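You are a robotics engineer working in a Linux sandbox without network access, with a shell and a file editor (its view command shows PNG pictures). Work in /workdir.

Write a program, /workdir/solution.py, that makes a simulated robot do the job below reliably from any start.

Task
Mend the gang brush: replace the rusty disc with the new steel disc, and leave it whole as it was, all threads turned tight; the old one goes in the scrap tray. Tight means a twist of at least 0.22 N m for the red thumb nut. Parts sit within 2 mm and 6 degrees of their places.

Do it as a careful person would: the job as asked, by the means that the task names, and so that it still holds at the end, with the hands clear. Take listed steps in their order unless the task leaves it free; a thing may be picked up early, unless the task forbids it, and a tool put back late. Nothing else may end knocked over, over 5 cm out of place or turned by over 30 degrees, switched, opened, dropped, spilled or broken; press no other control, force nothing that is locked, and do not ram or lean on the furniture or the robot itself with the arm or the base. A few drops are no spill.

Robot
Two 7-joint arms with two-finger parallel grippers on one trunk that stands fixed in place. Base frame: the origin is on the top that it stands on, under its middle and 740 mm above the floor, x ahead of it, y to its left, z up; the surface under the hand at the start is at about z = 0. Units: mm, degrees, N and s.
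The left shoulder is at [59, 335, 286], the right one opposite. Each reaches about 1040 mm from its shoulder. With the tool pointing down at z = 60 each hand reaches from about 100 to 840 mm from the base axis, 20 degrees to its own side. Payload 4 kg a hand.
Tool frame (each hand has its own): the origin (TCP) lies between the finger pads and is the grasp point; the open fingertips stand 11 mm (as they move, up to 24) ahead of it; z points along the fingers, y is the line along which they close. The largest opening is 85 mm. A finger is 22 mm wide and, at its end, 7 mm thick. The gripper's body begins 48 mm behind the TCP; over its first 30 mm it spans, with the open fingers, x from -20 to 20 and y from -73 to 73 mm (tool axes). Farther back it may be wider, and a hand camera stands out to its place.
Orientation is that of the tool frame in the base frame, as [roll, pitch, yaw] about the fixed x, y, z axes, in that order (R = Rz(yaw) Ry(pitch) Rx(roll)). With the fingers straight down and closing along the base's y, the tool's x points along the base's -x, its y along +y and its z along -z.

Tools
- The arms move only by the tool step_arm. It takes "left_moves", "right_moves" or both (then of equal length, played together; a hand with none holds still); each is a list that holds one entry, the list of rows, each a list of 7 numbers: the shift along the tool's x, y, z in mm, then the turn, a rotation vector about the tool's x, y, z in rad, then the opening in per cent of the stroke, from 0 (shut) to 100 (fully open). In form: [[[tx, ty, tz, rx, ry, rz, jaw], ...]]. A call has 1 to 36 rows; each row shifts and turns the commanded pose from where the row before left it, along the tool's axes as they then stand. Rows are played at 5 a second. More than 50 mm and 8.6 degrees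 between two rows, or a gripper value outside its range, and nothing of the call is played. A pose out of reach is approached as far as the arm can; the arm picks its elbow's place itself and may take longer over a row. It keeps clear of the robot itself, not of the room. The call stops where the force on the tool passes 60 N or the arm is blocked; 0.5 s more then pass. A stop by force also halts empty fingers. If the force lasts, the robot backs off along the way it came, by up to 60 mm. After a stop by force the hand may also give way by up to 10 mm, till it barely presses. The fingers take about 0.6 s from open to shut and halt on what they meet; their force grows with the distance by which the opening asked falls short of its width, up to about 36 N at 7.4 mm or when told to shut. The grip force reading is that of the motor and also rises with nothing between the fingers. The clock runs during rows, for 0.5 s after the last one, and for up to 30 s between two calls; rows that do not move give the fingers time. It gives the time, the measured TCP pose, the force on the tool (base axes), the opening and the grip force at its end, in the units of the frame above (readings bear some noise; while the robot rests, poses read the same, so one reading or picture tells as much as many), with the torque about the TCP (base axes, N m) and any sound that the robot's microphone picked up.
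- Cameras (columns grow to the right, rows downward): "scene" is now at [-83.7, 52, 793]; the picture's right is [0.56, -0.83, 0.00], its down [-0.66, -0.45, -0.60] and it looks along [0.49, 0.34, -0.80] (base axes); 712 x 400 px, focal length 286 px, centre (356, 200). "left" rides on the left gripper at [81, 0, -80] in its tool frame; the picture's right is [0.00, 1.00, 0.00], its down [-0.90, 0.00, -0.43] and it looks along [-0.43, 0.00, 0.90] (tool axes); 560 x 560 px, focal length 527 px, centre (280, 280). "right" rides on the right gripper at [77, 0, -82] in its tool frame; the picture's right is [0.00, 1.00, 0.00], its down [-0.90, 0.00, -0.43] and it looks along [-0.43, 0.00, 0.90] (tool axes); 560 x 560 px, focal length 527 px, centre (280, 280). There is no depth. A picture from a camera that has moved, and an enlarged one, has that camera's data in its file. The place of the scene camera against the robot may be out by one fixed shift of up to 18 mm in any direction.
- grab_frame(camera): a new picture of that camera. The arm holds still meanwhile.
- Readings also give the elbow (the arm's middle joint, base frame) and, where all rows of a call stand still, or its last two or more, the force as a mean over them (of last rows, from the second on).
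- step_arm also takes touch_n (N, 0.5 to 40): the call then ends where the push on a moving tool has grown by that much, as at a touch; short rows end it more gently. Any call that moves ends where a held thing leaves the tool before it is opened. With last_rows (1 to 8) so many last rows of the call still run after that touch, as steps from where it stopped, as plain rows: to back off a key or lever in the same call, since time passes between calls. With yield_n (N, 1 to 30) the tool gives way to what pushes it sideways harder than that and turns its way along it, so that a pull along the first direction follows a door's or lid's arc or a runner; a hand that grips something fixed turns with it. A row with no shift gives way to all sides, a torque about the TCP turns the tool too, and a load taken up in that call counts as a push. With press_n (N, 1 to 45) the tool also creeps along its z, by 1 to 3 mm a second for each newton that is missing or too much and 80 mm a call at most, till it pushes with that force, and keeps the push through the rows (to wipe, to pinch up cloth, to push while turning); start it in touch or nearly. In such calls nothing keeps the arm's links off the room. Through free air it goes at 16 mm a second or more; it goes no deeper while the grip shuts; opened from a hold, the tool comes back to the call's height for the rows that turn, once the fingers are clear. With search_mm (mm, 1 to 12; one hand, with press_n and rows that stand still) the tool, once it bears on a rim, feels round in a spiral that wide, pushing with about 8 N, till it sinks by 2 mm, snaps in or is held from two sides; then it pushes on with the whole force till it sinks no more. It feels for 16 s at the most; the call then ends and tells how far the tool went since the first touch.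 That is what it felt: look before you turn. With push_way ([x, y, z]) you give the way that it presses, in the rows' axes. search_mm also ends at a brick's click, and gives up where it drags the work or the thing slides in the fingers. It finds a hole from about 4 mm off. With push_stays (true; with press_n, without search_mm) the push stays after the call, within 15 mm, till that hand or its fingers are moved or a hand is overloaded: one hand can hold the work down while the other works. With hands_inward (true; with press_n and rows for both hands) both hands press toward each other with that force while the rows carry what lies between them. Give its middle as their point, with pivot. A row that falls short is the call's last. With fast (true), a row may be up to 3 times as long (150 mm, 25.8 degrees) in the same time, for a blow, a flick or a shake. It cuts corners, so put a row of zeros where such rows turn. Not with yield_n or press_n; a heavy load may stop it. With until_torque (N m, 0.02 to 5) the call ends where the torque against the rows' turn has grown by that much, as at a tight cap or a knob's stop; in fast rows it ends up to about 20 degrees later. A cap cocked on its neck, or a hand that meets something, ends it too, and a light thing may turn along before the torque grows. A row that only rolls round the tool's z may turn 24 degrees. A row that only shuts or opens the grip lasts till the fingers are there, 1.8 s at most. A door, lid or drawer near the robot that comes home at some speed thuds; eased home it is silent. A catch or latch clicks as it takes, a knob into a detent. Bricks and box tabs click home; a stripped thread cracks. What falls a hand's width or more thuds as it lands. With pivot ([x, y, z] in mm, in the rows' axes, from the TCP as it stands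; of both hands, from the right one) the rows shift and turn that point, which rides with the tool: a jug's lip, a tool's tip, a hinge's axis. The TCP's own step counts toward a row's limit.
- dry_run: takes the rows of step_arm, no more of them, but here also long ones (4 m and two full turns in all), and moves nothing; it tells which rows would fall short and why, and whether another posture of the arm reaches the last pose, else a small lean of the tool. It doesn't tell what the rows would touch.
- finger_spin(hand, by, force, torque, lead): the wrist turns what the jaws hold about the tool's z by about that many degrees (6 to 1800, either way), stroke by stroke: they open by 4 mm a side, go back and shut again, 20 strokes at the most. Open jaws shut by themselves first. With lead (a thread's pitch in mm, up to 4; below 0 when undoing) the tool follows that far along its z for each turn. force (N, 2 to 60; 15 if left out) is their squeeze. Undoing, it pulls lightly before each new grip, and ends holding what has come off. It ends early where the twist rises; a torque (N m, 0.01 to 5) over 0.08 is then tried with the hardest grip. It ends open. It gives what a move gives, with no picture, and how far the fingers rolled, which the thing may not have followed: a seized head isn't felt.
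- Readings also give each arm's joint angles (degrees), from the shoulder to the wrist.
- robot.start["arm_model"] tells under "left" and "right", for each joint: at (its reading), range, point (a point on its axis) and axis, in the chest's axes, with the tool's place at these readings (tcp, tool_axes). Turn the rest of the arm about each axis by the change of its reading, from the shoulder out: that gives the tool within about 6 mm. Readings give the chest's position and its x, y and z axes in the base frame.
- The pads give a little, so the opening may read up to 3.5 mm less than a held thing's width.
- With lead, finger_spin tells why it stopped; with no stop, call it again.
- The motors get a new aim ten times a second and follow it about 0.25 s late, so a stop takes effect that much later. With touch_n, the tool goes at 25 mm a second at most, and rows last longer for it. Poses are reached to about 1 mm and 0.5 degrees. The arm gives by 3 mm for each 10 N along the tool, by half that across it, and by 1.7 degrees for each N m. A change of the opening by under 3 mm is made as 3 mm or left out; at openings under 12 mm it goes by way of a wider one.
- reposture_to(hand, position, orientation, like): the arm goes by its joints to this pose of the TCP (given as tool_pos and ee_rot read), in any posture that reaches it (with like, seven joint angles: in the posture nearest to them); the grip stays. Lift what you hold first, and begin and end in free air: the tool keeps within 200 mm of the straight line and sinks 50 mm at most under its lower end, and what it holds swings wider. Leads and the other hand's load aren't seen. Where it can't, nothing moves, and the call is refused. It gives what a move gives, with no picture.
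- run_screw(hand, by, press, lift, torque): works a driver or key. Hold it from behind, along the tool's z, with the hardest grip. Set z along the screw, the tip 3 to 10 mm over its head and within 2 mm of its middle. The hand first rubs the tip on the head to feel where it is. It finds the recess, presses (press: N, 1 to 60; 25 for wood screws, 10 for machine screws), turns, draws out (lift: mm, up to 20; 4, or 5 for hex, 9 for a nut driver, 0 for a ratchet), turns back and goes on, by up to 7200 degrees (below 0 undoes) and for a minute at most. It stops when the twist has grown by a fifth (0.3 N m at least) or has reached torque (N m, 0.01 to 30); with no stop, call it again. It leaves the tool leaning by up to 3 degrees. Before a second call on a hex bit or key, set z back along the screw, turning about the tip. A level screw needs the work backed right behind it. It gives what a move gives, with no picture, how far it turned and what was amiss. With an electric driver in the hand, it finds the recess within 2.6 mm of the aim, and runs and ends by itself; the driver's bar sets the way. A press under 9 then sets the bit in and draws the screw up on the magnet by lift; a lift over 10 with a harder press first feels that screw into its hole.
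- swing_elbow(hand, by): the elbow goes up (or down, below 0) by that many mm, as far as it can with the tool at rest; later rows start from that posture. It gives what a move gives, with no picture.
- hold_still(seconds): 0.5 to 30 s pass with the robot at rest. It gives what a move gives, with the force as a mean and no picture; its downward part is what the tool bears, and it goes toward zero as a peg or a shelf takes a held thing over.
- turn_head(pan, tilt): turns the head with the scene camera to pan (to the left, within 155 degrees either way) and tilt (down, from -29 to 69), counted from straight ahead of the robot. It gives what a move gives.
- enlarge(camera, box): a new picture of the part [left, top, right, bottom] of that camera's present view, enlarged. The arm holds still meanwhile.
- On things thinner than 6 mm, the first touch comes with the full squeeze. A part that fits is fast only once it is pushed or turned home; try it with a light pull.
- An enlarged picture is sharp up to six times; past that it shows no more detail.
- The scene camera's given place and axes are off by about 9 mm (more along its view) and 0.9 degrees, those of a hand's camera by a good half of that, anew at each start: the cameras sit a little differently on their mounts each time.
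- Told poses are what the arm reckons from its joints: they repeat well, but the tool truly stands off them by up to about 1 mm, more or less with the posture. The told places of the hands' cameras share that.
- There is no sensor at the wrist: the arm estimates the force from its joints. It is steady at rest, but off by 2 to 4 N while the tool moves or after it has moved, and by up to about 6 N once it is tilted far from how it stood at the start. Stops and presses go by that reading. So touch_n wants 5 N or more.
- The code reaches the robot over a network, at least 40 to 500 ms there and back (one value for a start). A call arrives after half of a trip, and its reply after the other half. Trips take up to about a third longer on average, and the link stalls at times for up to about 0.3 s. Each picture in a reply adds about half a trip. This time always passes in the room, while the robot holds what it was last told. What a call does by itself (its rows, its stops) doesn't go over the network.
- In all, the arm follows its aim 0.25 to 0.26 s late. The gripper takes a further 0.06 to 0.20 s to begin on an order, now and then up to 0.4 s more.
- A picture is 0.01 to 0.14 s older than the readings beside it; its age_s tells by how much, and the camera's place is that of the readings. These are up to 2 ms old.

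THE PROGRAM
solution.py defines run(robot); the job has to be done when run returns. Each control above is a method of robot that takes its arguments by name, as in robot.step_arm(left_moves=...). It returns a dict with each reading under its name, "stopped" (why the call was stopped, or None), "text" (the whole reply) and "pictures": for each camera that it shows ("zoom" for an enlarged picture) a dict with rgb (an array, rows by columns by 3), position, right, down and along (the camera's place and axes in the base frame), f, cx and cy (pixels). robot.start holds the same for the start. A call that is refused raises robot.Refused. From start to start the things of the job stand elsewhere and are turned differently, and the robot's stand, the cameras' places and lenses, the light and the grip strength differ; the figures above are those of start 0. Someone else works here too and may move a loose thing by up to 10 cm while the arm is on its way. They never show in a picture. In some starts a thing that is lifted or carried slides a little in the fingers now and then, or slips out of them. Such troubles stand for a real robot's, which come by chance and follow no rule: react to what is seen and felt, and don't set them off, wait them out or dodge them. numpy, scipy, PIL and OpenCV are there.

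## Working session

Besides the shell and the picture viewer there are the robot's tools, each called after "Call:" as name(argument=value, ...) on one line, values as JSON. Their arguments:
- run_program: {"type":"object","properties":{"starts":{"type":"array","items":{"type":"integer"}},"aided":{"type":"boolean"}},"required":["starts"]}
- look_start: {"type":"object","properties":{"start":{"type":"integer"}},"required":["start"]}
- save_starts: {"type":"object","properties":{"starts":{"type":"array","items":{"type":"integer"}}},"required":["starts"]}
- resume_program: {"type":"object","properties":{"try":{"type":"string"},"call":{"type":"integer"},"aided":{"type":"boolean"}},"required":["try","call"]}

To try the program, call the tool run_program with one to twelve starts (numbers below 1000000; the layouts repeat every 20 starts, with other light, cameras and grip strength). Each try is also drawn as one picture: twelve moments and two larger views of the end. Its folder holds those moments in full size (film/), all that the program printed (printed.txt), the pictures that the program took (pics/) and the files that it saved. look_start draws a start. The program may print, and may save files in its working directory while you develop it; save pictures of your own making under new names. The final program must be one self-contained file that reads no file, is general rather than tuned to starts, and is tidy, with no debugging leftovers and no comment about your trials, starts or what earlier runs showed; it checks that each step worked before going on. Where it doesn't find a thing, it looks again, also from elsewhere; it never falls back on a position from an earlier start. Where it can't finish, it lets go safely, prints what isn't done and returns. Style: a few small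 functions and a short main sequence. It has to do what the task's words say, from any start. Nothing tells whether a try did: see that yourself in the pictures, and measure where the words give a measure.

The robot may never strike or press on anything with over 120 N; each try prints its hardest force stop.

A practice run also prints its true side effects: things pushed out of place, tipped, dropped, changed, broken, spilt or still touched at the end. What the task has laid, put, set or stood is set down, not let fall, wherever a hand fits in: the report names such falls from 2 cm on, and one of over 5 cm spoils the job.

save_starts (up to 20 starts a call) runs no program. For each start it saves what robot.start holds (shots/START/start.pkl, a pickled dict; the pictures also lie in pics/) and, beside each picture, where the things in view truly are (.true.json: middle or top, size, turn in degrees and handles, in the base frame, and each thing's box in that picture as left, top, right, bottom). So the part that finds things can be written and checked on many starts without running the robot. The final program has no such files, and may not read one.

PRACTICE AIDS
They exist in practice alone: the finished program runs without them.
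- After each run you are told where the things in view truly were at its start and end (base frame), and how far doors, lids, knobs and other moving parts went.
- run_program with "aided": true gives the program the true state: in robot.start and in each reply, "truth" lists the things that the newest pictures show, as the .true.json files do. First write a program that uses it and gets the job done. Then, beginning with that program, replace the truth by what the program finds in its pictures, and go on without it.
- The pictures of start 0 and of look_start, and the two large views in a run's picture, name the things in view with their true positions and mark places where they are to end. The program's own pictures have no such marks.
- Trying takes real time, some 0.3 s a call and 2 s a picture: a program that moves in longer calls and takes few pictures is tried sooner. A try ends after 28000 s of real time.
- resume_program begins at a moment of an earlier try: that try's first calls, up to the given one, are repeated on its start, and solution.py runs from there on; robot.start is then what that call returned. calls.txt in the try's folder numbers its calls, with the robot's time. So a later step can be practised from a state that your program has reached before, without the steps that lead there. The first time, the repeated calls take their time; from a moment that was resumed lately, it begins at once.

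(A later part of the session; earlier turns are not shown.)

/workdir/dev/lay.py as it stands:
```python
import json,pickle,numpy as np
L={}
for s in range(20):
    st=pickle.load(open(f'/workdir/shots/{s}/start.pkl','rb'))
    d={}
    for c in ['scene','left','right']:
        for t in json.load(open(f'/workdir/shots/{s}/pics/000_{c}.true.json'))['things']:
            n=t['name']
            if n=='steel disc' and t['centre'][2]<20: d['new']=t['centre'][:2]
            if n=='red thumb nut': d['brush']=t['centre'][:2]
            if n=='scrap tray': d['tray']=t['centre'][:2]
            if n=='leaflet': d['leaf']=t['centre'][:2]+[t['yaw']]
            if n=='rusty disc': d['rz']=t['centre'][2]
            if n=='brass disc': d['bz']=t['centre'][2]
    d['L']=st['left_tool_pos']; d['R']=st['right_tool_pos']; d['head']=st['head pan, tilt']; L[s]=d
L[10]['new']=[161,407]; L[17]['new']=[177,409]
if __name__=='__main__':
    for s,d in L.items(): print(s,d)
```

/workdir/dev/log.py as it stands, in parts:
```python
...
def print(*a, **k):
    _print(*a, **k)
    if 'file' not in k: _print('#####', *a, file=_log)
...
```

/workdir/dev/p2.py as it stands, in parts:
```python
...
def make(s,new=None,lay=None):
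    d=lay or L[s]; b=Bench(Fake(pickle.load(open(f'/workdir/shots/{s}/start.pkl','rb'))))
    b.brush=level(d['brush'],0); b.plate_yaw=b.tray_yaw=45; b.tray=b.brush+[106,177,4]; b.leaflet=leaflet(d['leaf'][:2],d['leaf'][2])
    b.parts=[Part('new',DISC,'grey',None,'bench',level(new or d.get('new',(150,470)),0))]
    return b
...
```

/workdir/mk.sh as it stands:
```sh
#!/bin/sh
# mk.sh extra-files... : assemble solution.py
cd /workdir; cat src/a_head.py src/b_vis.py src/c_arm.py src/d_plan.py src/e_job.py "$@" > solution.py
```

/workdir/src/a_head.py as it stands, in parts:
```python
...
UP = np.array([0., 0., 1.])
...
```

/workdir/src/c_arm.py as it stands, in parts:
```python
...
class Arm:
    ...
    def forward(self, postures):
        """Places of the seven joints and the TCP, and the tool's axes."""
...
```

```bash
cd /workdir && cat dev/log.py dev/carry.py dev/sim2.py dev/slips.py dev/p5.py; ls runs/028_start111 runs/028_start115; cat runs/028_start111/printed.txt runs/028_start115/printed.txt; nproc
```

```text
# ======== development harness
import time as _time, traceback as _tb, sys as _sys
_run, _find = run, find
_log = open('log.txt', 'w', buffering=1)
np.set_printoptions(precision=1, suppress=True, linewidth=200)
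def _say(*a): print(*a, file=_log)
def find(view, shape, colour, near, reach, others=()):
    r = _find(view, shape, colour, near, reach, others)
    _say('      find', shape.width, colour, near, reach, '->', r if r is None else (r - near)[:2], '%.2f' % _score[0]); return r
class _Robot:
    def __init__(s, r): s.r = r; s.start = r.start; s.Refused = r.Refused; s.n = 0; s.t0 = _time.time(); s.known = {}
    def __getattr__(s, name):
        def f(**k):
            s.n += 1
            if _time.time() - s.t0 > 2400: raise RuntimeError('practice time limit')
            fr = _sys._getframe(1); who = []
            while fr and fr.f_code.co_name != 'run': who.append(fr.f_code.co_name); fr = fr.f_back
            who = [w for w in who if w not in ('call', 'slide', 'view', 'shift', 'carry', 'swing', 'unscrew', 'fasten', 'run_down')][::-1]
            try: r = getattr(s.r, name)(**k)
            except s.Refused as e: _say(s.n, name, 'REFUSED', e, np.array(k.get('position')), np.array(k.get('like'))); raise
            h = k.get('hand') or k.get('camera') or ('left' if 'left_moves' in k else 'right')
            if name == 'grab_frame':
                t = [(x['name'][:8], *[round(c) for c in x['centre']], x.get('tilt')) for x in r.get('truth') or [] if 'centre' in x and any(w in x['name'] for w in ('disc', 'nut', 'spacer', 'tray'))]
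                _say(s.n, 'pic', h, '>'.join(who), *[x for x in t if s.known.get(x) is None]); s.known.update({x: 1 for x in t})
            elif h in ('left', 'right') and 'time_s' in r:
                g = lambda n: np.array(r[f'{h}_{n}'])
                _say(s.n, r['time_s'], '(%d)' % (_time.time() - s.t0), name[:4], h[0], '>'.join(who), g('tool_pos'), 'F', g('wrist_force'), 'o', g('opening'),
                     'q', g('joint angles').round().astype(int), *(['rolled', r.get('fingers rolled'), r.get('strokes')] if name == 'finger_spin' else []),
                     *(['STOP', r['stopped'].replace('the force on the tool changed by as much as was asked', 'touch').split('; the commanded')[0]] if r['stopped'] else []),
                     *['!!' + l for l in r['text'].split('\n') if l.strip() and not l.startswith(('left_', 'right_', 'chest', 'head', 'time_s', 'stopped', 'hardest', 'stops so', 'fingers rolled', 'strokes', 'taken')) and 'f, cx' not in l and 'joints allow' not in l])
            return r
        return f
_print = print
def print(*a, **k):
    _print(*a, **k)
    if 'file' not in k: _print('#####', *a, file=_log)
def run(robot):
    try: _run(_Robot(robot))
    except Exception: _say(_tb.format_exc()); _print(_tb.format_exc()[-600:])
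from p2 import *
import re,glob
b=make(9); A={a.hand[0]:a for a in b.arms}
for f in sorted(glob.glob('../runs/024*/log.txt')+glob.glob('../runs/02[56]*/log.txt')):
    out=[]; cur=None; last=None
    for i,l in enumerate(open(f)):
        if i>900: break
        g=re.match(r'\d+ ([\d.]+) \(\d+\) (\w+) ([rl]) (\S+) \[(.*?)\].* o ([\d.]+) q \[(.*?)\]',l)
        if not g: continue
        q=np.array(g[7].split(),float); a=A[g[3]]
        if 'lift' in g[4] and float(g[6])>10: cur=[q]; t=[float(g[1])]
        elif cur and g[2]=='repo': cur.append(q); t.append(float(g[1]))
        elif cur:
            if len(cur)>1:
                path=np.linspace(cur[:-1],cur[1:],12,axis=1).reshape(-1,7); P,ax=a.forward(path); up=ax@(ax[0].T@UP)
                out.append('%d°/%d'%(np.degrees(np.arccos(up[:,2].min().clip(-1,1))),P[:,7,2].max()))
            cur=None
    print(f[8:-8].replace('_start','/').ljust(7),*out)
from sim import *
from multiprocessing import Pool
def desc(b,p,shape,at):
    if p is None: return '   -NONE-   '
    a=p.arm; tcp=at+grip_offset(shape,p.heading,p.lean); zs=np.linspace(tcp[2],HOVER,5); T=np.array([level(tcp,z) for z in zs])
    q=a.postures(T,np.array([tool_axes(p.heading,p.lean)]*5),np.sign(p.posture[5]) if 0 else 1)
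    return '%s%d/%d m%.0f b%.0f'%(a.hand[0],p.heading,p.lean,p.merit,abs(q[:,5]).min())
def go(b,p):
    if p.arm is not b.arms[0]:
        b.arms[0].reply=dict(b.arms[0].reply,**{b.arms[0].hand+'_joint angles':REST[b.arms[0].hand]}); b.arms.reverse()
    b.route(p.arm,p.posture); p.arm.reply=dict(p.arm.reply,**{p.arm.hand+'_joint angles':p.posture})
def one(run):
    b,_=mapped(run); new=b.parts[0]; out=[run[14:].replace('_start','/').ljust(6)]
    for a in b.arms: a.reply=dict(a.reply,**{a.hand+'_joint angles':REST[a.hand]})
    try:
        p=b.spin_plan(-1); go(b,p)
        for sh,seat in zip((NUT,DISC,SPACER,DISC,SPACER),SEATS[::-1]):
            part=Part('x',sh,'grey',seat,'spindle',level(b.brush,seat)); b.parts.append(part)
            if sh!=NUT: p=b.best(b.plan_for(a,'spindle') for a in b.arms); go(b,p)
            part.place='hand'; p,spot=b.parking(b.arms[0],part,p.lean,'bench')
            out.append('%4d,%4d '%tuple(spot[:2])+desc(b,p,sh,spot) if p else 'NO SPOT'); go(b,p); part.place,part.at='bench',spot
        out.append('|| tray '+desc(b,b.best(b.plan_for(a,'tray',new) for a in b.arms),DISC,b.tray))
        out.append('new '+desc(b,b.best(b.plan_for(a,'bench',new) for a in b.arms),DISC,new.at)+' alt '+desc(b,b.corner_plan(new),DISC,new.at))
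        new.place='spindle'
        m=[]
        for part in b.parts[:0:-1]:
            p=b.best(b.plan_for(a,'bench',part) for a in b.arms); m.append('%.0f'%p.merit if p else 'NONE'); part.place='spindle'
        out.append('back '+' '.join(m))
    except Setback as e: out.append(str(e))
    return '|'.join(out)
if __name__=='__main__':
    for r in Pool(2).imap(one,[rs[-1] for s,rs in sorted(runs().items())]): print(r)
import re,glob,numpy as np
for f in sorted(glob.glob('../runs/01[0-9]*/log.txt')+glob.glob('../runs/02*/log.txt')):
    L=open(f).read().split('\n')[:1500]
    for i,l in enumerate(L):
        if 'left the tool' in l and not l.startswith('#'):
            g=re.match(r'\d+ [\d.]+ \(\d+\) (\w+) ([rl]) (\S+) \[(.*?)\]',l)
            if not g: continue
            name=next((x for x in L[i:i+3] if x.startswith('#####')),'')[6:].split(':')[0]
            prev=next(re.search(r'\[(.*?)\]',x)[1] for x in L[i-1::-1] if re.match(r'\d+ [\d.]+ \(',x))
            key={'nut':'red thum','grey spacer':'black sp','spacer':'black sp','new disc':'steel di','grey disc':'steel di','brass disc':'brass di','rusty disc':'rusty di'}.get(name,'zzz')
            land=[]
            for x in L[i:i+60]:
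                if 'take>grip' in x: break
                land+=re.findall(r"\('%s', (.*?)\)"%key,x)
            print(f[8:-8].replace('_start','/').ljust(7),name.ljust(11),g[1],'from',np.array(prev.split(),float).round().astype(int),'at',np.array(g[4].split(),float).round().astype(int),'->',land[-1:] )
from p2 import *
import sys
from multiprocessing import Pool
def one(a):
    s,shape=a
    b=make(s); b.parts=[]; rows=[]
    P=Part('x',shape,'grey',SEATS[-1] if shape==NUT else 88,'hand'); b.parts=[P]
    for y in np.arange(160,-161,-20):
        r=''
        for x in np.arange(-160,161,20):
            at=b.brush+[x,y,0]
            solid=[block(b.brush,99,12)]+[block(a.point[0],99,40) for a in b.arms]+TRUNK[:2]+b.leaflet[:1]
            if gap(at+[0,0,1],solid)<shape.width/2: r+='#'; continue
            if (at[1]-at[0])/2**.5>255: r+=' '; continue
            if gap(at,[block(b.brush,99,half=PLATE,yaw=45)])<0: at[2]=8
            for c,lean in (('.',40),('5',55),('2',20),('0',0)):
                if any(b.plan(a,shape,at,lean) for a in b.arms): break
            else: c='X'
            r+=c
        rows.append(r)
    return rows
if __name__=='__main__':
  jobs=[(s,sh) for sh in (NUT,DISC) for s in (5,1,0,12)]
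  R=Pool(4).map(one,jobs)
  for k in (0,4):
    for rows in zip(*R[k:k+4]): print('   '.join(' '.join(r) for r in rows))
    print()
runs/028_start111:
calls.txt
film
film.png
pics
printed.txt
solution.py

runs/028_start115:
calls.txt
film
film.png
pics
printed.txt
solution.py
brass disc: the fingers do not hold it
brass disc: stopped (right hand): the held thing left the tool; the commanded pose is now the measured one
Not done: the brass disc is nowhere to be seen. nut: bench; new disc: spindle; steel disc: bench; spacer: bench; brass disc: lost; spacer: spindle; rusty disc: tray;
spacer: the fingers do not hold it
spacer: no arm gets there
spacer: no arm gets there
spacer: no arm gets there
spacer: no arm gets there
spacer: no arm gets there
spacer: no arm gets there
spacer: no arm gets there
spacer: no arm gets there
spacer: no arm gets there
spacer: no arm gets there
spacer: no arm gets there
spacer: no arm gets there
spacer: no arm gets there
spacer: no arm gets there
spacer: no arm gets there
spacer: no arm gets there
spacer: no arm gets there
spacer: no arm gets there
spacer: no arm gets there
spacer: no arm gets there
spacer: no arm gets there
spacer: no arm gets there
spacer: no arm gets there
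Not done: the spacer did not get to the spindle. nut: bench; new disc: spindle; steel disc: bench; spacer: bench; brass disc: spindle; spacer: spindle; rusty disc: tray;
2
```

View /workdir/start0/pics/000_scene.png

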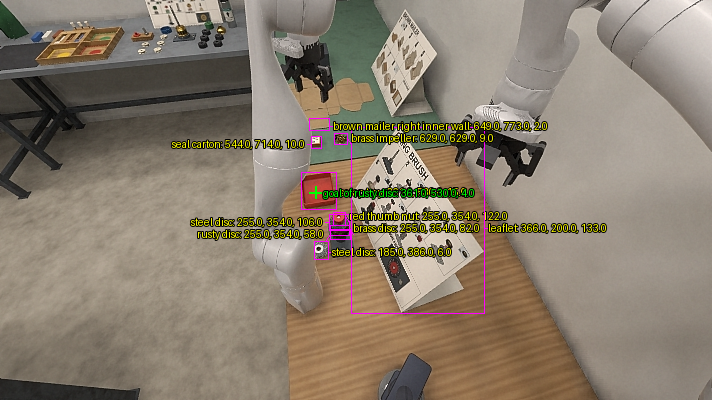

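```bash
cd /workdir/dev && cat p2.py sim.py lib.py ed.py; sh ../mk.sh; python3 slips.py
```

```text
import sys; sys.path.insert(0,'/workdir')
from solution import *
import pickle,time
from lay import L
np.set_printoptions(precision=0,suppress=True,linewidth=200)
class Fake:
    def __init__(s,st): s.start=st
def leaflet(mid,yaw):
    n=direction(yaw-90)
    return [block(level(mid,0)-n*z/4,z+55,10,(210,96.5-z/4),yaw) for z in range(0,260,53)]
def make(s,new=None,lay=None):
    d=lay or L[s]; b=Bench(Fake(pickle.load(open(f'/workdir/shots/{s}/start.pkl','rb'))))
    b.brush=level(d['brush'],0); b.plate_yaw=b.tray_yaw=45; b.tray=b.brush+[106,177,4]; b.leaflet=leaflet(d['leaf'][:2],d['leaf'][2])
    b.parts=[Part('new',DISC,'grey',None,'bench',level(new or d.get('new',(150,470)),0))]
    return b
def show(p): return '        -            |' if p is None else '%s%3d%+4d m%2.0f %3d %4d|'%(p.arm.hand[0],p.heading,p.sweep,p.merit,*p.posture[5:])
if __name__=='__main__':
  for s in range(20):
    b=make(s); t=time.time(); new=b.parts[0]
    print('%2d'%s,b.brush[:2],'off',show(b.spin_plan(-1)),'on',show(b.spin_plan(1)),'sta',*[show(b.plan_for(a,'spindle')) for a in b.arms],'tray',*[show(b.plan_for(a,'tray',new)) for a in b.arms],'new',*[show(b.plan_for(a,'bench',new)) for a in b.arms],'%.2f'%(time.time()-t))
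from p2 import *
from tints import load
import glob,os
def runs():
    R={}
    for r in sorted(glob.glob('/workdir/runs/019_*')+glob.glob('/workdir/runs/02*')):
        if glob.glob(r+'/pics/0[01][1-9]_scene.png') or glob.glob(r+'/pics/0?0_scene.png')[1:]: R.setdefault(int(r.split('start')[1])%20,[]).append(r)
    return R
def mapped(run):
    s=int(run.split('start')[1])%20; b=make(s); true=b.leaflet; brush=b.brush.copy(); new=b.parts[0]; b.parts=[]
    p=sorted(x for x in glob.glob(run+'/pics/*_scene.png') if '/000_' not in x)[0]
    v=View(load(p)); b.map(v); v.at+=level(brush-b.brush,0); b.map(v); b.brush=brush; b.tray=brush+[106,177,4]; b.tray_yaw=45; b.parts=[new]
    return b,true
if __name__=='__main__':
  for s,rs in sorted(runs().items()):
    for run in rs:
        b,true=mapped(run); t=np.array(true[0]); e=np.array(b.leaflet[0]); u=t[2:4]*np.sign(t[2]); n=np.array([u[1],-u[0]])
        eu=e[2:4]*np.sign(e[2]); en=np.array([eu[1],-eu[0]])
        c=[(e[:2]+k*e[4]*eu-e[5]*en-t[:2]) for k in (-1,1)]
        print(s,run[14:].ljust(12),'front corners along',*['%5.0f'%(x@u) for x in c],'depth (true -96)',*['%5.0f'%(x@n) for x in c],'lean dir',np.array(b.leaflet[-1][:2])-e[:2], np.array(true[-1][:2])-t[:2])
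import time
import numpy as np
from scipy.spatial.transform import Rotation as Rot
np.set_printoptions(precision=2, suppress=True, linewidth=160)
UP=np.array([0,0,1.])
def frame(heading, lean):
    h=np.array([np.cos(np.radians(heading)),np.sin(np.radians(heading)),0]); s,c=np.sin(np.radians(lean)),np.cos(np.radians(lean))
    x=c*h+s*UP; z=s*h-c*UP
    return np.column_stack([x,np.cross(z,x),z])
class Kin:
    def __init__(s, start, hand):
        m=start['arm_model'][hand]; c=np.array(start['chest position'])
        s.at=np.array(m['at']); s.rng=np.array(m['range']); s.pt=np.array(m['point'])+c; s.ax=np.array(m['axis']); s.ax/=np.linalg.norm(s.ax,axis=1)[:,None]
        s.tcp=np.array(m['tcp'])+c; s.R=np.array(m['tool_axes']).T
    def fk(s,q):
        R=np.eye(3); t=np.zeros(3); P=[];A=[]
        for i in range(7):
            P.append(R@s.pt[i]+t); A.append(R@s.ax[i])
            Q=Rot.from_rotvec(s.ax[i]*np.radians(q[i]-s.at[i])).as_matrix()
            t=R@(s.pt[i]-Q@s.pt[i])+t; R=R@Q
        return R@s.tcp+t, R@s.R, np.array(P), np.array(A)
    def ik(s,p,R,q0,it=100):
        q=np.array(q0,float)
        for _ in range(it):
            t,Q,P,A=s.fk(q)
            e=np.r_[(p-t)/300,Rot.from_matrix(R@Q.T).as_rotvec()]
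            if np.linalg.norm(e)<1e-4: return q
            J=np.vstack([np.cross(A,t-P).T/300,A.T])
            d=J.T@np.linalg.solve(J@J.T+1e-3*np.eye(6),e)
            q=np.clip(q+np.degrees(d)*min(1,0.3/np.abs(d).max()),s.rng[:,0],s.rng[:,1])
        return None
class Bot:
    def __init__(s,robot):
        s.r=robot; s.showq=False; s.aim={}; s.last=dict(robot.start); s.jaw={h:100. for h in('left','right')}
    def call(s,name,quiet=False,**k):
        t=time.time(); r=getattr(s.r,name)(**k)
        s.last.update(r)
        if not quiet:
            h=k.get('hand') or ('left' if 'left_moves' in k else 'right')
            if 'time_s' in r: print(name[:6],h[0],r.get('time_s'),(r.get('stopped') or '')[11:60],r.get(h+'_tool_pos'),r.get(h+'_ee_rot'),'F',r.get(h+'_wrist_force'),'T',r.get(h+'_torque'),'o',r.get(h+'_opening'),r.get(h+'_finger_force'),*(['q',r.get(h+'_joint angles')] if s.showq else []),'%.1fs'%(time.time()-t))
            for l in r['text'].split('\n'):
                if not l.startswith(('left_','right_','chest','head','time_s','stopped','hardest','stops so')) and 'joints allow' not in l and 'f, cx' not in l and l.strip() and l!='taken': print('     !!',l)
        return r
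    def pose(s,h):
        return np.array(s.last[h+'_tool_pos']),Rot.from_euler('xyz',s.last[h+'_ee_rot'],degrees=True).as_matrix()
    def rows(s,h,way,jaw=None,step=40,turn=8):
        p,R=s.aim.get(h) or s.pose(h); rows=[]
        if jaw is not None: s.jaw[h]=jaw
        for p1,R1 in way:
            p1=np.array(p1,float); R1=R if R1 is None else R1
            rv=Rot.from_matrix(R.T@R1).as_rotvec()
            n=int(max(1,np.ceil(np.linalg.norm(p1-p)/step),np.ceil(np.degrees(np.linalg.norm(rv))/turn)))
            d=(p1-p)/n
            for i in range(n):
                rows.append([*map(float,R.T@d),*map(float,rv/n),float(s.jaw[h])]); R=R@Rot.from_rotvec(rv/n).as_matrix()
            p=p1
        s.end=(p,R)
        return rows
    def go(s,h,way,jaw=None,step=40,still=0,**k):
        rows=s.rows(h,way,jaw,step); rows+=[[0,0,0,0,0,0,s.jaw[h]]]*still
        for i in range(0,len(rows),36):
            r=s.call('step_arm',**{h+'_moves':[rows[i:i+36]]},**k)
            if r['stopped']: break
        s.aim[h]=s.pose(h) if r['stopped'] else s.end
        return r
    def grip(s,h,jaw):
        s.jaw[h]=jaw
        return s.call('step_arm',**{h+'_moves':[[[0,0,0,0,0,0,jaw]]]})
    def dry(s,h,way):
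        return s.r.dry_run(**{h+'_moves':[s.rows(h,way,None,1000,90)]})['text']
    def repo(s,h,p,R,like=None):
        k={} if like is None else {'like':[float(x) for x in like]}
        s.aim[h]=(np.array(p,float),R)
        return s.call('reposture_to',hand=h,position=[float(x) for x in p],orientation=[float(x) for x in Rot.from_matrix(R).as_euler('xyz',degrees=True)],**k)
def tip(w):
    s=(w/2-5)/57.15
    return 11+13/14*57.15*(np.sqrt(1-s*s)-np.cos(np.radians(41)))
def grasp(base,heading,lean,w,clear=2.5):
    """TCP for a part whose underside's middle is at base."""
    R=frame(heading,lean); h=np.array([np.cos(np.radians(heading)),np.sin(np.radians(heading)),0])
    corner=np.array(base,float)+clear*UP-2*h
    return corner-R@[-11,0,tip(w)],R

def planar(k,p,R,seed):
    """posture with the elbow up (joint 3 at 0)"""
    k2=k.rng.copy(); k.rng[2]=0,0
    q=np.array(seed,float); q[2]=0
    from scipy.optimize import least_squares
    def f(x):
        t,Q,_,_=k.fk(np.insert(x,2,0)); return np.r_[(t-p)/300,Rot.from_matrix(R@Q.T).as_rotvec()]
    r=least_squares(f,np.delete(q,2)); k.rng[:]=k2
    return np.insert(r.x,2,0)
def sub(p, *pairs):
    p='/workdir/'+p; s=open(p).read()
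    for a,b in pairs:
        assert a in s, (p,a)
        s=s.replace(a,b)
    open(p,'w').write(s)
017/15  new disc    step from [ 52 140  25] at [ 51 139  99] -> ['44, 139, 6, 0']
017/15  brass disc  step from [154 112  25] at [154 112  85] -> []
019/6   grey disc   step from [-24 190  25] at [-24 190  92] -> ['-33, 190, 6, 0']
020/10  grey disc   step from [260 348 125] at [259 347 180] -> ['254, 354, 106, 0']
020/13  grey spacer repo from [226  66 236] at [281 306 217] -> ['290, 319, 6, 0']
020/13  brass disc  repo from [268  42 181] at [273  29 250] -> ['266, 93, 8, 177']
020/15  nut         step from [148 248 143] at [148 251 188] -> ['148, 247, 127, 0']
020/15  nut         step from [148 247 152] at [148 247 180] -> ['271, 190, 10, 0']
024/13  nut         step from [403 397  32] at [403 396  91] -> ['397, 396, 10, 0']
024/22  rusty disc  step from [329 418  78] at [329 418 165] -> []
024/4   rusty disc  step from [188 276  77] at [187 276 132] -> []
024/4   nut         step from [271 181  32] at [272 181  91] -> ['269, 190, 10, 0']
024/4   nut         repo from [270 180 181] at [185 278 181] -> ['108, 297, 18, 138']
025/7   nut         step from [260 187  32] at [260 188 180] -> ['269, 193, 10, 0']
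```

```bash
cd /workdir/dev && python3 carry.py; cat ../runs/028_start111/calls.txt | head -5; wc -l ../runs/028_start11*/calls.txt ../runs/027*/calls.txt
```

```text
024/11  33°/353 0°/184 33°/188 27°/297 33°/185 1°/180 2°/181 17°/224 26°/293 17°/236 1°/182 0°/184
024/13  0°/186 46°/508 0°/181 16°/223 10°/307 0°/181 1°/179 0°/178 17°/226 1°/182 48°/507 14°/213
024/15 
024/22  1°/182 1°/181 0°/180 0°/180 2°/183 1°/181 21°/232 2°/180 44°/241 0°/180 0°/179 0°/180
024/25  1°/183 1°/186 3°/190 0°/181 0°/184 1°/182 0°/178 0°/183 0°/179 3°/189 1°/182 5°/191
024/4   0°/180 0°/184 0°/185 1°/178 1°/180 1°/188 0°/179 1°/182 1°/179 0°/182 0°/185 0°/180
025/16 
025/18  0°/182 0°/182 18°/256 0°/182 19°/254 1°/182 41°/231 21°/243 0°/182 40°/246 0°/180 0°/181
025/19  35°/316 32°/213 24°/330 25°/282 25°/410 1°/182 1°/186 18°/236 6°/352 16°/346 19°/236 1°/180
025/35 
025/7   1°/185 0°/179 1°/182 2°/178 9°/215 1°/190 21°/258 11°/225 2°/178 2°/180 0°/178 6°/205
025/8   0°/180 0°/177 1°/179 1°/180 13°/297 1°/191 3°/182 18°/234 0°/179 0°/177 0°/176 0°/182
025/9   7°/247 36°/188 35°/190 19°/270 25°/405 1°/183 0°/182 18°/229 18°/232 15°/345 18°/236 1°/182
026/16  0°/185 13°/177 41°/179 1°/179 46°/180 0°/180 18°/245 15°/240 2°/180 18°/258 25°/287 3°/185
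026/26  23°/436 35°/188 38°/312 36°/194 32°/311 1°/183 60°/471 0°/181 0°/181 24°/236 29°/447 15°/351 5°/242
026/29  15°/338 35°/193 35°/193 46°/497 24°/405 1°/187 1°/185 20°/229 57°/518 16°/351 18°/229 1°/182
026/34  35°/329 37°/200 33°/309 38°/203 46°/373 1°/187 30°/290 39°/453 38°/328 32°/237 31°/215 22°/254 12°/213
026/35  0°/185 21°/319 1°/182 10°/219 3°/181 1°/181 0°/181 3°/184 10°/216 1°/181 21°/248 11°/275
026/39  33°/328 36°/190 35°/193 32°/314 34°/215 1°/186 0°/182 16°/237 18°/232 27°/360 17°/232 1°/181 6°/242
1 3.7 s step_arm
2 4.6 s step_arm
3 8.0 s reposture_to
4 11.3 s reposture_to
5 14.7 s reposture_to
   594 ../runs/028_start110/calls.txt
   473 ../runs/028_start111/calls.txt
   551 ../runs/028_start112/calls.txt
   606 ../runs/028_start113/calls.txt
   454 ../runs/028_start115/calls.txt
   588 ../runs/028_start117/calls.txt
   580 ../runs/027_start100/calls.txt
   573 ../runs/027_start101/calls.txt
   555 ../runs/027_start102/calls.txt
   567 ../runs/027_start103/calls.txt
   563 ../runs/027_start104/calls.txt
   554 ../runs/027_start105/calls.txt
  6658 total
```

```bash
cd /workdir/dev && cat > c2.py <<'EOF'
from p2 import *
import re,glob,sys
b=make(9); A={a.hand[0]:a for a in b.arms}
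print(A['r'].range.T)
for f in sys.argv[1:]:
    cur=None; print(f)
    for i,l in enumerate(open('../runs/%s/log.txt'%f)):
        if i>900: break
        g=re.match(r'\d+ ([\d.]+) \(\d+\) (\w+) ([rl]) (\S+) \[(.*?)\].* o ([\d.]+) q \[(.*?)\]',l)
        if not g: continue
        q=np.array(g[7].split(),float); a=A[g[3]]
        if 'lift' in g[4] and float(g[6])>10: cur=[q]
        elif cur and g[2]=='repo': cur.append(q)
        elif cur:
            if len(cur)>1:
                path=np.linspace(cur[:-1],cur[1:],12,axis=1).reshape(-1,7); P,ax=a.forward(path); up=ax@(ax[0].T@UP)
                hd=lambda R: np.degrees(np.arctan2(R[1,0],R[0,0]))%360
                print(g[3],'%2d°/%d'%(np.degrees(np.arccos(up[:,2].min().clip(-1,1))),P[:,7,2].max()),P[0,7,:2],'%3d'%hd(ax[0]),cur[0],'->',P[-1,7,:2],'%3d'%hd(ax[-1]),cur[-1],len(cur))
            cur=None
EOF
python3 c2.py 025_start19 026_start26 024_start11 024_start13 025_start18 026_start16
```

```text
[[-175. -126. -175.    2. -175. -117. -175.]
 [ 175.  126.  175.  145.  175.  117.  175.]]
025_start19
r 35°/316 [186. 285.]  79 [ 69.  52. -24.  53.  19.  78.  -9.] -> [ 63. 106.]  60 [ 88.  26.  -2.  99.   1.  56. -30.] 4
r 32°/213 [187. 281.] 180 [ 61.  66.  -4.  31. -32. 102. 116.] -> [ -9. 169.] 199 [ 76.  48.  -4.  72. -31.  85. 130.] 4
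r 24°/330 [191. 286.] 180 [ 61.  66.  -3.  30. -33. 102. 116.] -> [-91. 172.] 191 [ 82.  42.  -5.  83. -38.  71. 123.] 4
r 25°/282 [187. 281.] 180 [ 61.  66.  -4.  31. -32. 102. 116.] -> [193. -54.] 159 [ 31.  27.  -3. 115. -32.  68. 146.] 5
r 25°/410 [195. 284.] 180 [ 61.  66.  -3.  30. -32. 102. 116.] -> [-61. 117.] 209 [ 82.  43.  -4.  81. -30.  82. 135.] 4
r  1°/182 [189. 286.] 180 [ 61.  66.  -4.  31. -32. 101. 116.] -> [296. 455.] 109 [ 63.  60.   0.  45. -37.  51.  64.] 3
r  1°/186 [112. 196.] 190 [ 64.  50.  -4.  65. -30.  88. 130.] -> [187. 281.] 180 [ 61.  66.  -4.  31. -32. 102. 116.] 2
r 18°/236 [-61. 117.] 210 [ 82.  43.  -4.  81. -30.  82. 136.] -> [188. 282.] 179 [ 61.  66.  -3.  32. -33. 101. 116.] 4
r  6°/352 [193. -52.] 158 [ 27.  27.  -8. 115. -31.  67. 144.] -> [189. 286.] 180 [ 61.  66.  -4.  31. -32. 101. 116.] 5
r 16°/346 [-87. 169.] 190 [ 82.  42.  -5.  83. -37.  71. 122.] -> [191. 287.] 180 [ 61.  66.  -3.  31. -33. 101. 116.] 5
r 19°/236 [ -9. 171.] 199 [ 76.  47.  -4.  72. -31.  85. 130.] -> [186. 282.] 179 [ 61.  66.  -4.  32. -32. 101. 116.] 4
r  1°/180 [ 77. 111.] 219 [ 71.  50.  -5.  68. -18.  97. 148.] -> [188. 284.] 180 [ 62.  66.   0.  31. -35. 102. 117.] 2
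026_start26
r 23°/436 [186. 287.]  80 [ 69.  51. -24.  53.  19.  78.  -8.] -> [ 55. 150.]  49 [ 90.  30.  -1.  91.   1.  59. -42.] 4
r 35°/188 [196. 280.] 169 [ 60.  58.   0.  48. -37.  89. 115.] -> [-20. 193.] 189 [ 76.  46.  -4.  76. -35.  77. 124.] 4
r 38°/312 [188. 282.] 171 [ 61.  59.   1.  47. -38.  90. 116.] -> [ -4. 116.] 219 [ 79.  47.  -4.  73. -23.  91. 143.] 4
r 36°/194 [187. 284.] 170 [ 60.  59.  -2.  47. -36.  89. 115.] -> [-105.  133.] 200 [ 85.  41.  -4.  85. -36.  74. 128.] 4
r 32°/311 [195. 279.] 169 [ 60.  59.   0.  47. -37.  90. 115.] -> [358. 367.]  30 [  79.   51.    2.   65. -138.  -43.  106.] 6
r  1°/183 [195. 279.] 169 [ 60.  59.   0.  47. -37.  90. 115.] -> [282. 454.] 120 [ 62.  65.   0.  33. -38.  64.  70.] 3
r 60°/471 [108. 224.] 170 [ 73.  40.  -2.  75. -20.  68. 104.] -> [324. 314.] 339 [  76.   66.   -3.   22. -157.  -94.   84.] 10
l  0°/181 [330. 319.] 260 [-29.  24.   3. 120. 148. -69. -28.] -> [186. 284.] 219 [-16.  18.   1. 131. 164. -70. -12.] 2
l  0°/181 [363. 375.] 289 [-42.  22.   3. 124. 138. -62. -35.] -> [186. 284.] 221 [-16.  18.   1. 131. 164. -70. -13.] 2
l 24°/236 [-105.  125.] 159 [ 82.  16.  -4. 134. 137. -57. -33.] -> [186. 285.] 220 [-14.  18.   3. 131. 164. -70. -12.] 5
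r 29°/447 [  2. 115.] 219 [ 78.  47.  -5.  73. -22.  91. 143.] -> [192. 283.] 170 [ 61.  59.   2.  47. -39.  90. 116.] 4
r 15°/351 [-27. 194.] 190 [ 76.  45.  -5.  76. -35.  77. 124.] -> [188. 282.] 169 [ 61.  59.   1.  47. -38.  90. 115.] 4
r  5°/242 [ 58. 156.] 200 [ 69.  47.  -5.  72. -27.  87. 135.] -> [188. 282.] 171 [ 61.  59.   1.  47. -38.  90. 116.] 4
024_start11
r 33°/353 [220. 314.] 139 [ 69.  60. -26.  36.  22.  88.  56.] -> [227. 212.] 140 [72. 41. -2. 71.  2. 68. 66.] 4
r  0°/184 [226. 318.] 160 [ 57.  62.  -5.  41. -35.  86. 106.] -> [135. 230.] 150 [ 63.  40.   2.  87. -48.  62. 116.] 2
r 33°/188 [227. 314.] 159 [ 57.  62.  -4.  41. -36.  87. 106.] -> [ 63. 224.] 138 [ 68.  33.  -3. 102. -56.  44. 110.] 4
r 27°/297 [230. 311.] 159 [ 57.  62.  -4.  41. -35.  87. 106.] -> [347. 290.]  19 [  79.   44.   -1.   78. -130.  -47.   88.] 6
r 33°/185 [227. 311.] 160 [ 58.  62.  -1.  41. -38.  88. 107.] -> [ 15. 178.] 201 [ 74.  48.  -4.  70. -30.  86. 132.] 5
r  1°/180 [231. 312.] 159 [ 57.  61.  -4.  42. -35.  86. 106.] -> [329. 486.]  98 [ 64.  65.   0.  35. -29.  50.  48.] 3
r  2°/181 [121. 147.] 220 [ 69.  55.  -4.  55. -17. 104. 149.] -> [228. 313.] 158 [ 58.  61.  -1.  42. -38.  87. 106.] 2
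r 17°/224 [ 15. 178.] 201 [ 74.  48.  -4.  70. -30.  86. 132.] -> [222. 314.] 160 [ 58.  62.  -3.  41. -36.  87. 106.] 4
r 26°/293 [340. 294.]  19 [  79.   44.   -2.   78. -129.  -47.   87.] -> [221. 312.] 161 [ 59.  61.   1.  42. -40.  88. 108.] 8
r 17°/236 [ 55. 222.] 140 [ 68.  33.  -4. 102. -55.  44. 110.] -> [219. 317.] 160 [ 58.  62.  -3.  41. -37.  87. 106.] 4
r  1°/182 [131. 224.] 149 [ 63.  40.   2.  88. -48.  62. 116.] -> [222. 315.] 159 [ 59.  62.   1.  41. -40.  88. 107.] 2
r  0°/184 [241. 211.] 190 [ 56.  64.  -3.  35. -27. 108. 130.] -> [219. 317.] 160 [ 58.  62.  -3.  41. -37.  87. 106.] 2
024_start13
l  0°/186 [252. 355.] 160 [  -4.   -5.    4.  138.    0.   47. -153.] -> [412. 391.] 159 [ -10.   16.    0.  114.    0.   50. -150.] 2
l 46°/508 [260. 343.] 109 [  33.   20.    0.  127.   25.   68. -159.] -> [190. 232.] 200 [  5.  21.   0. 126. 163. -72. -14.] 10
l  0°/181 [253. 347.] 110 [  33.   20.    1.  127.   24.   69. -159.] -> [185. 146.]  80 [  76.   28.    0.  113.   15.   78. -165.] 2
l 16°/223 [255. 346.] 109 [  38.   20.    7.  127.   23.   68. -156.] -> [469. 470.] 328 [-44.  22.   2. 123. 116. -45. -52.] 6
l 10°/307 [257. 341.] 110 [  42.   20.   11.  127.   22.   67. -156.] -> [227.  84.]  61 [  81.   30.    1.  107.   24.   77. -154.] 4
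l  0°/181 [252. 347.] 110 [  46.   20.   17.  128.   21.   66. -153.] -> [365. 515.] 139 [  -6.   34.    2.  100.   28.   77. -146.] 3
l  1°/179 [242. 468.] 178 [  -5.   30.   21.  111.    7.   78. -156.] -> [260. 343.] 109 [  33.   20.    0.  127.   25.   68. -159.] 2
l  0°/178 [154. 112.]  80 [  98.   31.   23.  109.    5.   79. -157.] -> [259. 347.] 110 [  32.   20.    0.  127.   25.   68. -159.] 2
l 17°/226 [467. 482.] 330 [-46.  22.   1. 123. 116. -44. -52.] -> [256. 350.] 111 [  32.   20.    0.  127.   25.   69. -160.] 7
l  1°/182 [192. 142.]  80 [  91.   28.   21.  113.   10.   76. -155.] -> [256. 346.] 109 [  33.   20.    0.  127.   25.   69. -159.] 2
l 48°/507 [192. 235.] 201 [  6.  21.   2. 126. 163. -72. -14.] -> [256. 346.] 109 [  32.   20.   -1.  127.   25.   69. -159.] 10
l 14°/213 [389. 404.] 309 [-47.  19.   2. 129. 127. -54. -40.] -> [259. 343.] 110 [  32.   20.   -1.  127.   25.   68. -160.] 7
025_start18
l  0°/182 [324. 429.] 181 [  10.    7.   34.  127.   -5.   47. -154.] -> [293. 554.] 199 [ -41.   11.    3.  120.    0.   48. -156.] 2
l  0°/182 [328. 422.] 110 [  18.   23.    3.  121.   34.   66. -148.] -> [252. 245.] 100 [  51.   24.    0.  119.   19.   74. -163.] 2
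l 18°/256 [334. 411.] 110 [  19.   23.    3.  120.   33.   66. -148.] -> [331. 161.]  99 [  50.   35.    0.   97.   19.   84. -158.] 4
l  0°/182 [329. 417.] 109 [  19.   23.    3.  121.   34.   66. -148.] -> [244. 148.]  79 [  68.   29.    0.  110.   20.   78. -159.] 2
l 19°/254 [324. 418.] 111 [  18.   23.    3.  121.   33.   66. -148.] -> [397. 121.]  91 [  51.   40.    1.   86.   24.   86. -150.] 4
l  1°/182 [329. 417.] 110 [  18.   23.    2.  121.   34.   66. -149.] -> [432. 590.] 109 [  -9.   32.    1.  103.   45.   62. -128.] 3
l 41°/231 [207. 384.] 260 [-52.  20.   3. 128. 162. -71. -13.] -> [329. 417.] 109 [  18.   23.    2.  121.   34.   66. -148.] 8
l 21°/243 [393. 118.]  90 [  52.   40.    2.   86.   23.   86. -149.] -> [328. 417.] 110 [  17.   23.    1.  121.   34.   66. -149.] 4
l  0°/182 [253. 143.]  79 [  80.   29.   17.  110.   16.   75. -151.] -> [329. 417.] 109 [  18.   23.    2.  121.   34.   66. -148.] 2
l 40°/246 [332. 161.]  99 [  54.   35.    7.   97.   16.   83. -154.] -> [329. 417.] 110 [  18.   23.    2.  121.   34.   66. -149.] 4
l  0°/180 [251. 247.]  99 [  69.   25.   24.  120.   13.   71. -152.] -> [320. 419.] 110 [  18.   23.    2.  122.   34.   66. -149.] 2
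l  0°/181 [297. 550.] 170 [ -20.   35.    5.   98.   19.   82. -154.] -> [329. 417.] 110 [  18.   23.    2.  121.   34.   66. -149.] 2
026_start16
l  0°/185 [253. 352.] 159 [  -3.   -5.    4.  138.    0.   47. -153.] -> [390. 369.] 149 [  -7.   13.    0.  118.    0.   49. -143.] 2
l 13°/177 [260. 346.] 130 [  24.   24.    3.  120.   17.   73. -162.] -> [385. 295.] 291 [-30.  19.   1. 130. 128. -54. -40.] 3
l 41°/179 [262. 347.] 129 [  27.   24.    6.  120.   17.   73. -161.] -> [310. 237.] 249 [-15.  22.   2. 124. 145. -66. -29.] 8
l  1°/179 [255. 348.] 129 [  31.   24.   12.  121.   15.   72. -158.] -> [449. 443.]  89 [  13.   28.    1.  112.   46.   60. -133.] 2
l 46°/180 [264. 346.] 130 [  33.   24.   14.  120.   15.   72. -158.] -> [231. 219.] 230 [ -7.  19.   1. 129. 152. -67. -23.] 8
l  0°/180 [260. 351.] 130 [  36.   24.   19.  121.   14.   71. -155.] -> [359. 525.] 140 [  -7.   34.    3.  100.   28.   77. -145.] 3
r 18°/245 [ 86. 223.] 129 [ 66.  31.  -4. 106. -60.  38. 108.] -> [256. 346.] 120 [ 58.  48.  -3.  71. -44.  49.  87.] 4
r 15°/240 [221. 207.]  18 [  91.   35.   -3.   98. -124.  -50.   67.] -> [262. 346.] 118 [ 59.  48.   0.  71. -47.  50.  88.] 6
r  2°/180 [442. 447.]  80 [ 58.  62.  -3.  40. -17.  42.  31.] -> [255. 349.] 119 [ 58.  48.  -3.  71. -45.  49.  87.] 2
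r 18°/258 [301. 228.]  10 [  84.   41.   -2.   86. -128.  -55.   73.] -> [254. 352.] 121 [ 61.  48.   2.  71. -49.  50.  90.] 4
r 25°/287 [383. 291.]   0 [  78.   54.   -1.   58. -136.  -66.   84.] -> [258. 349.] 120 [ 60.  48.   1.  71. -48.  50.  89.] 4
r  3°/185 [395. 360.]  80 [ 58.  46.  -2.  74. -28.  24.  43.] -> [261. 349.] 120 [ 58.  48.  -3.  71. -44.  48.  87.] 2
```

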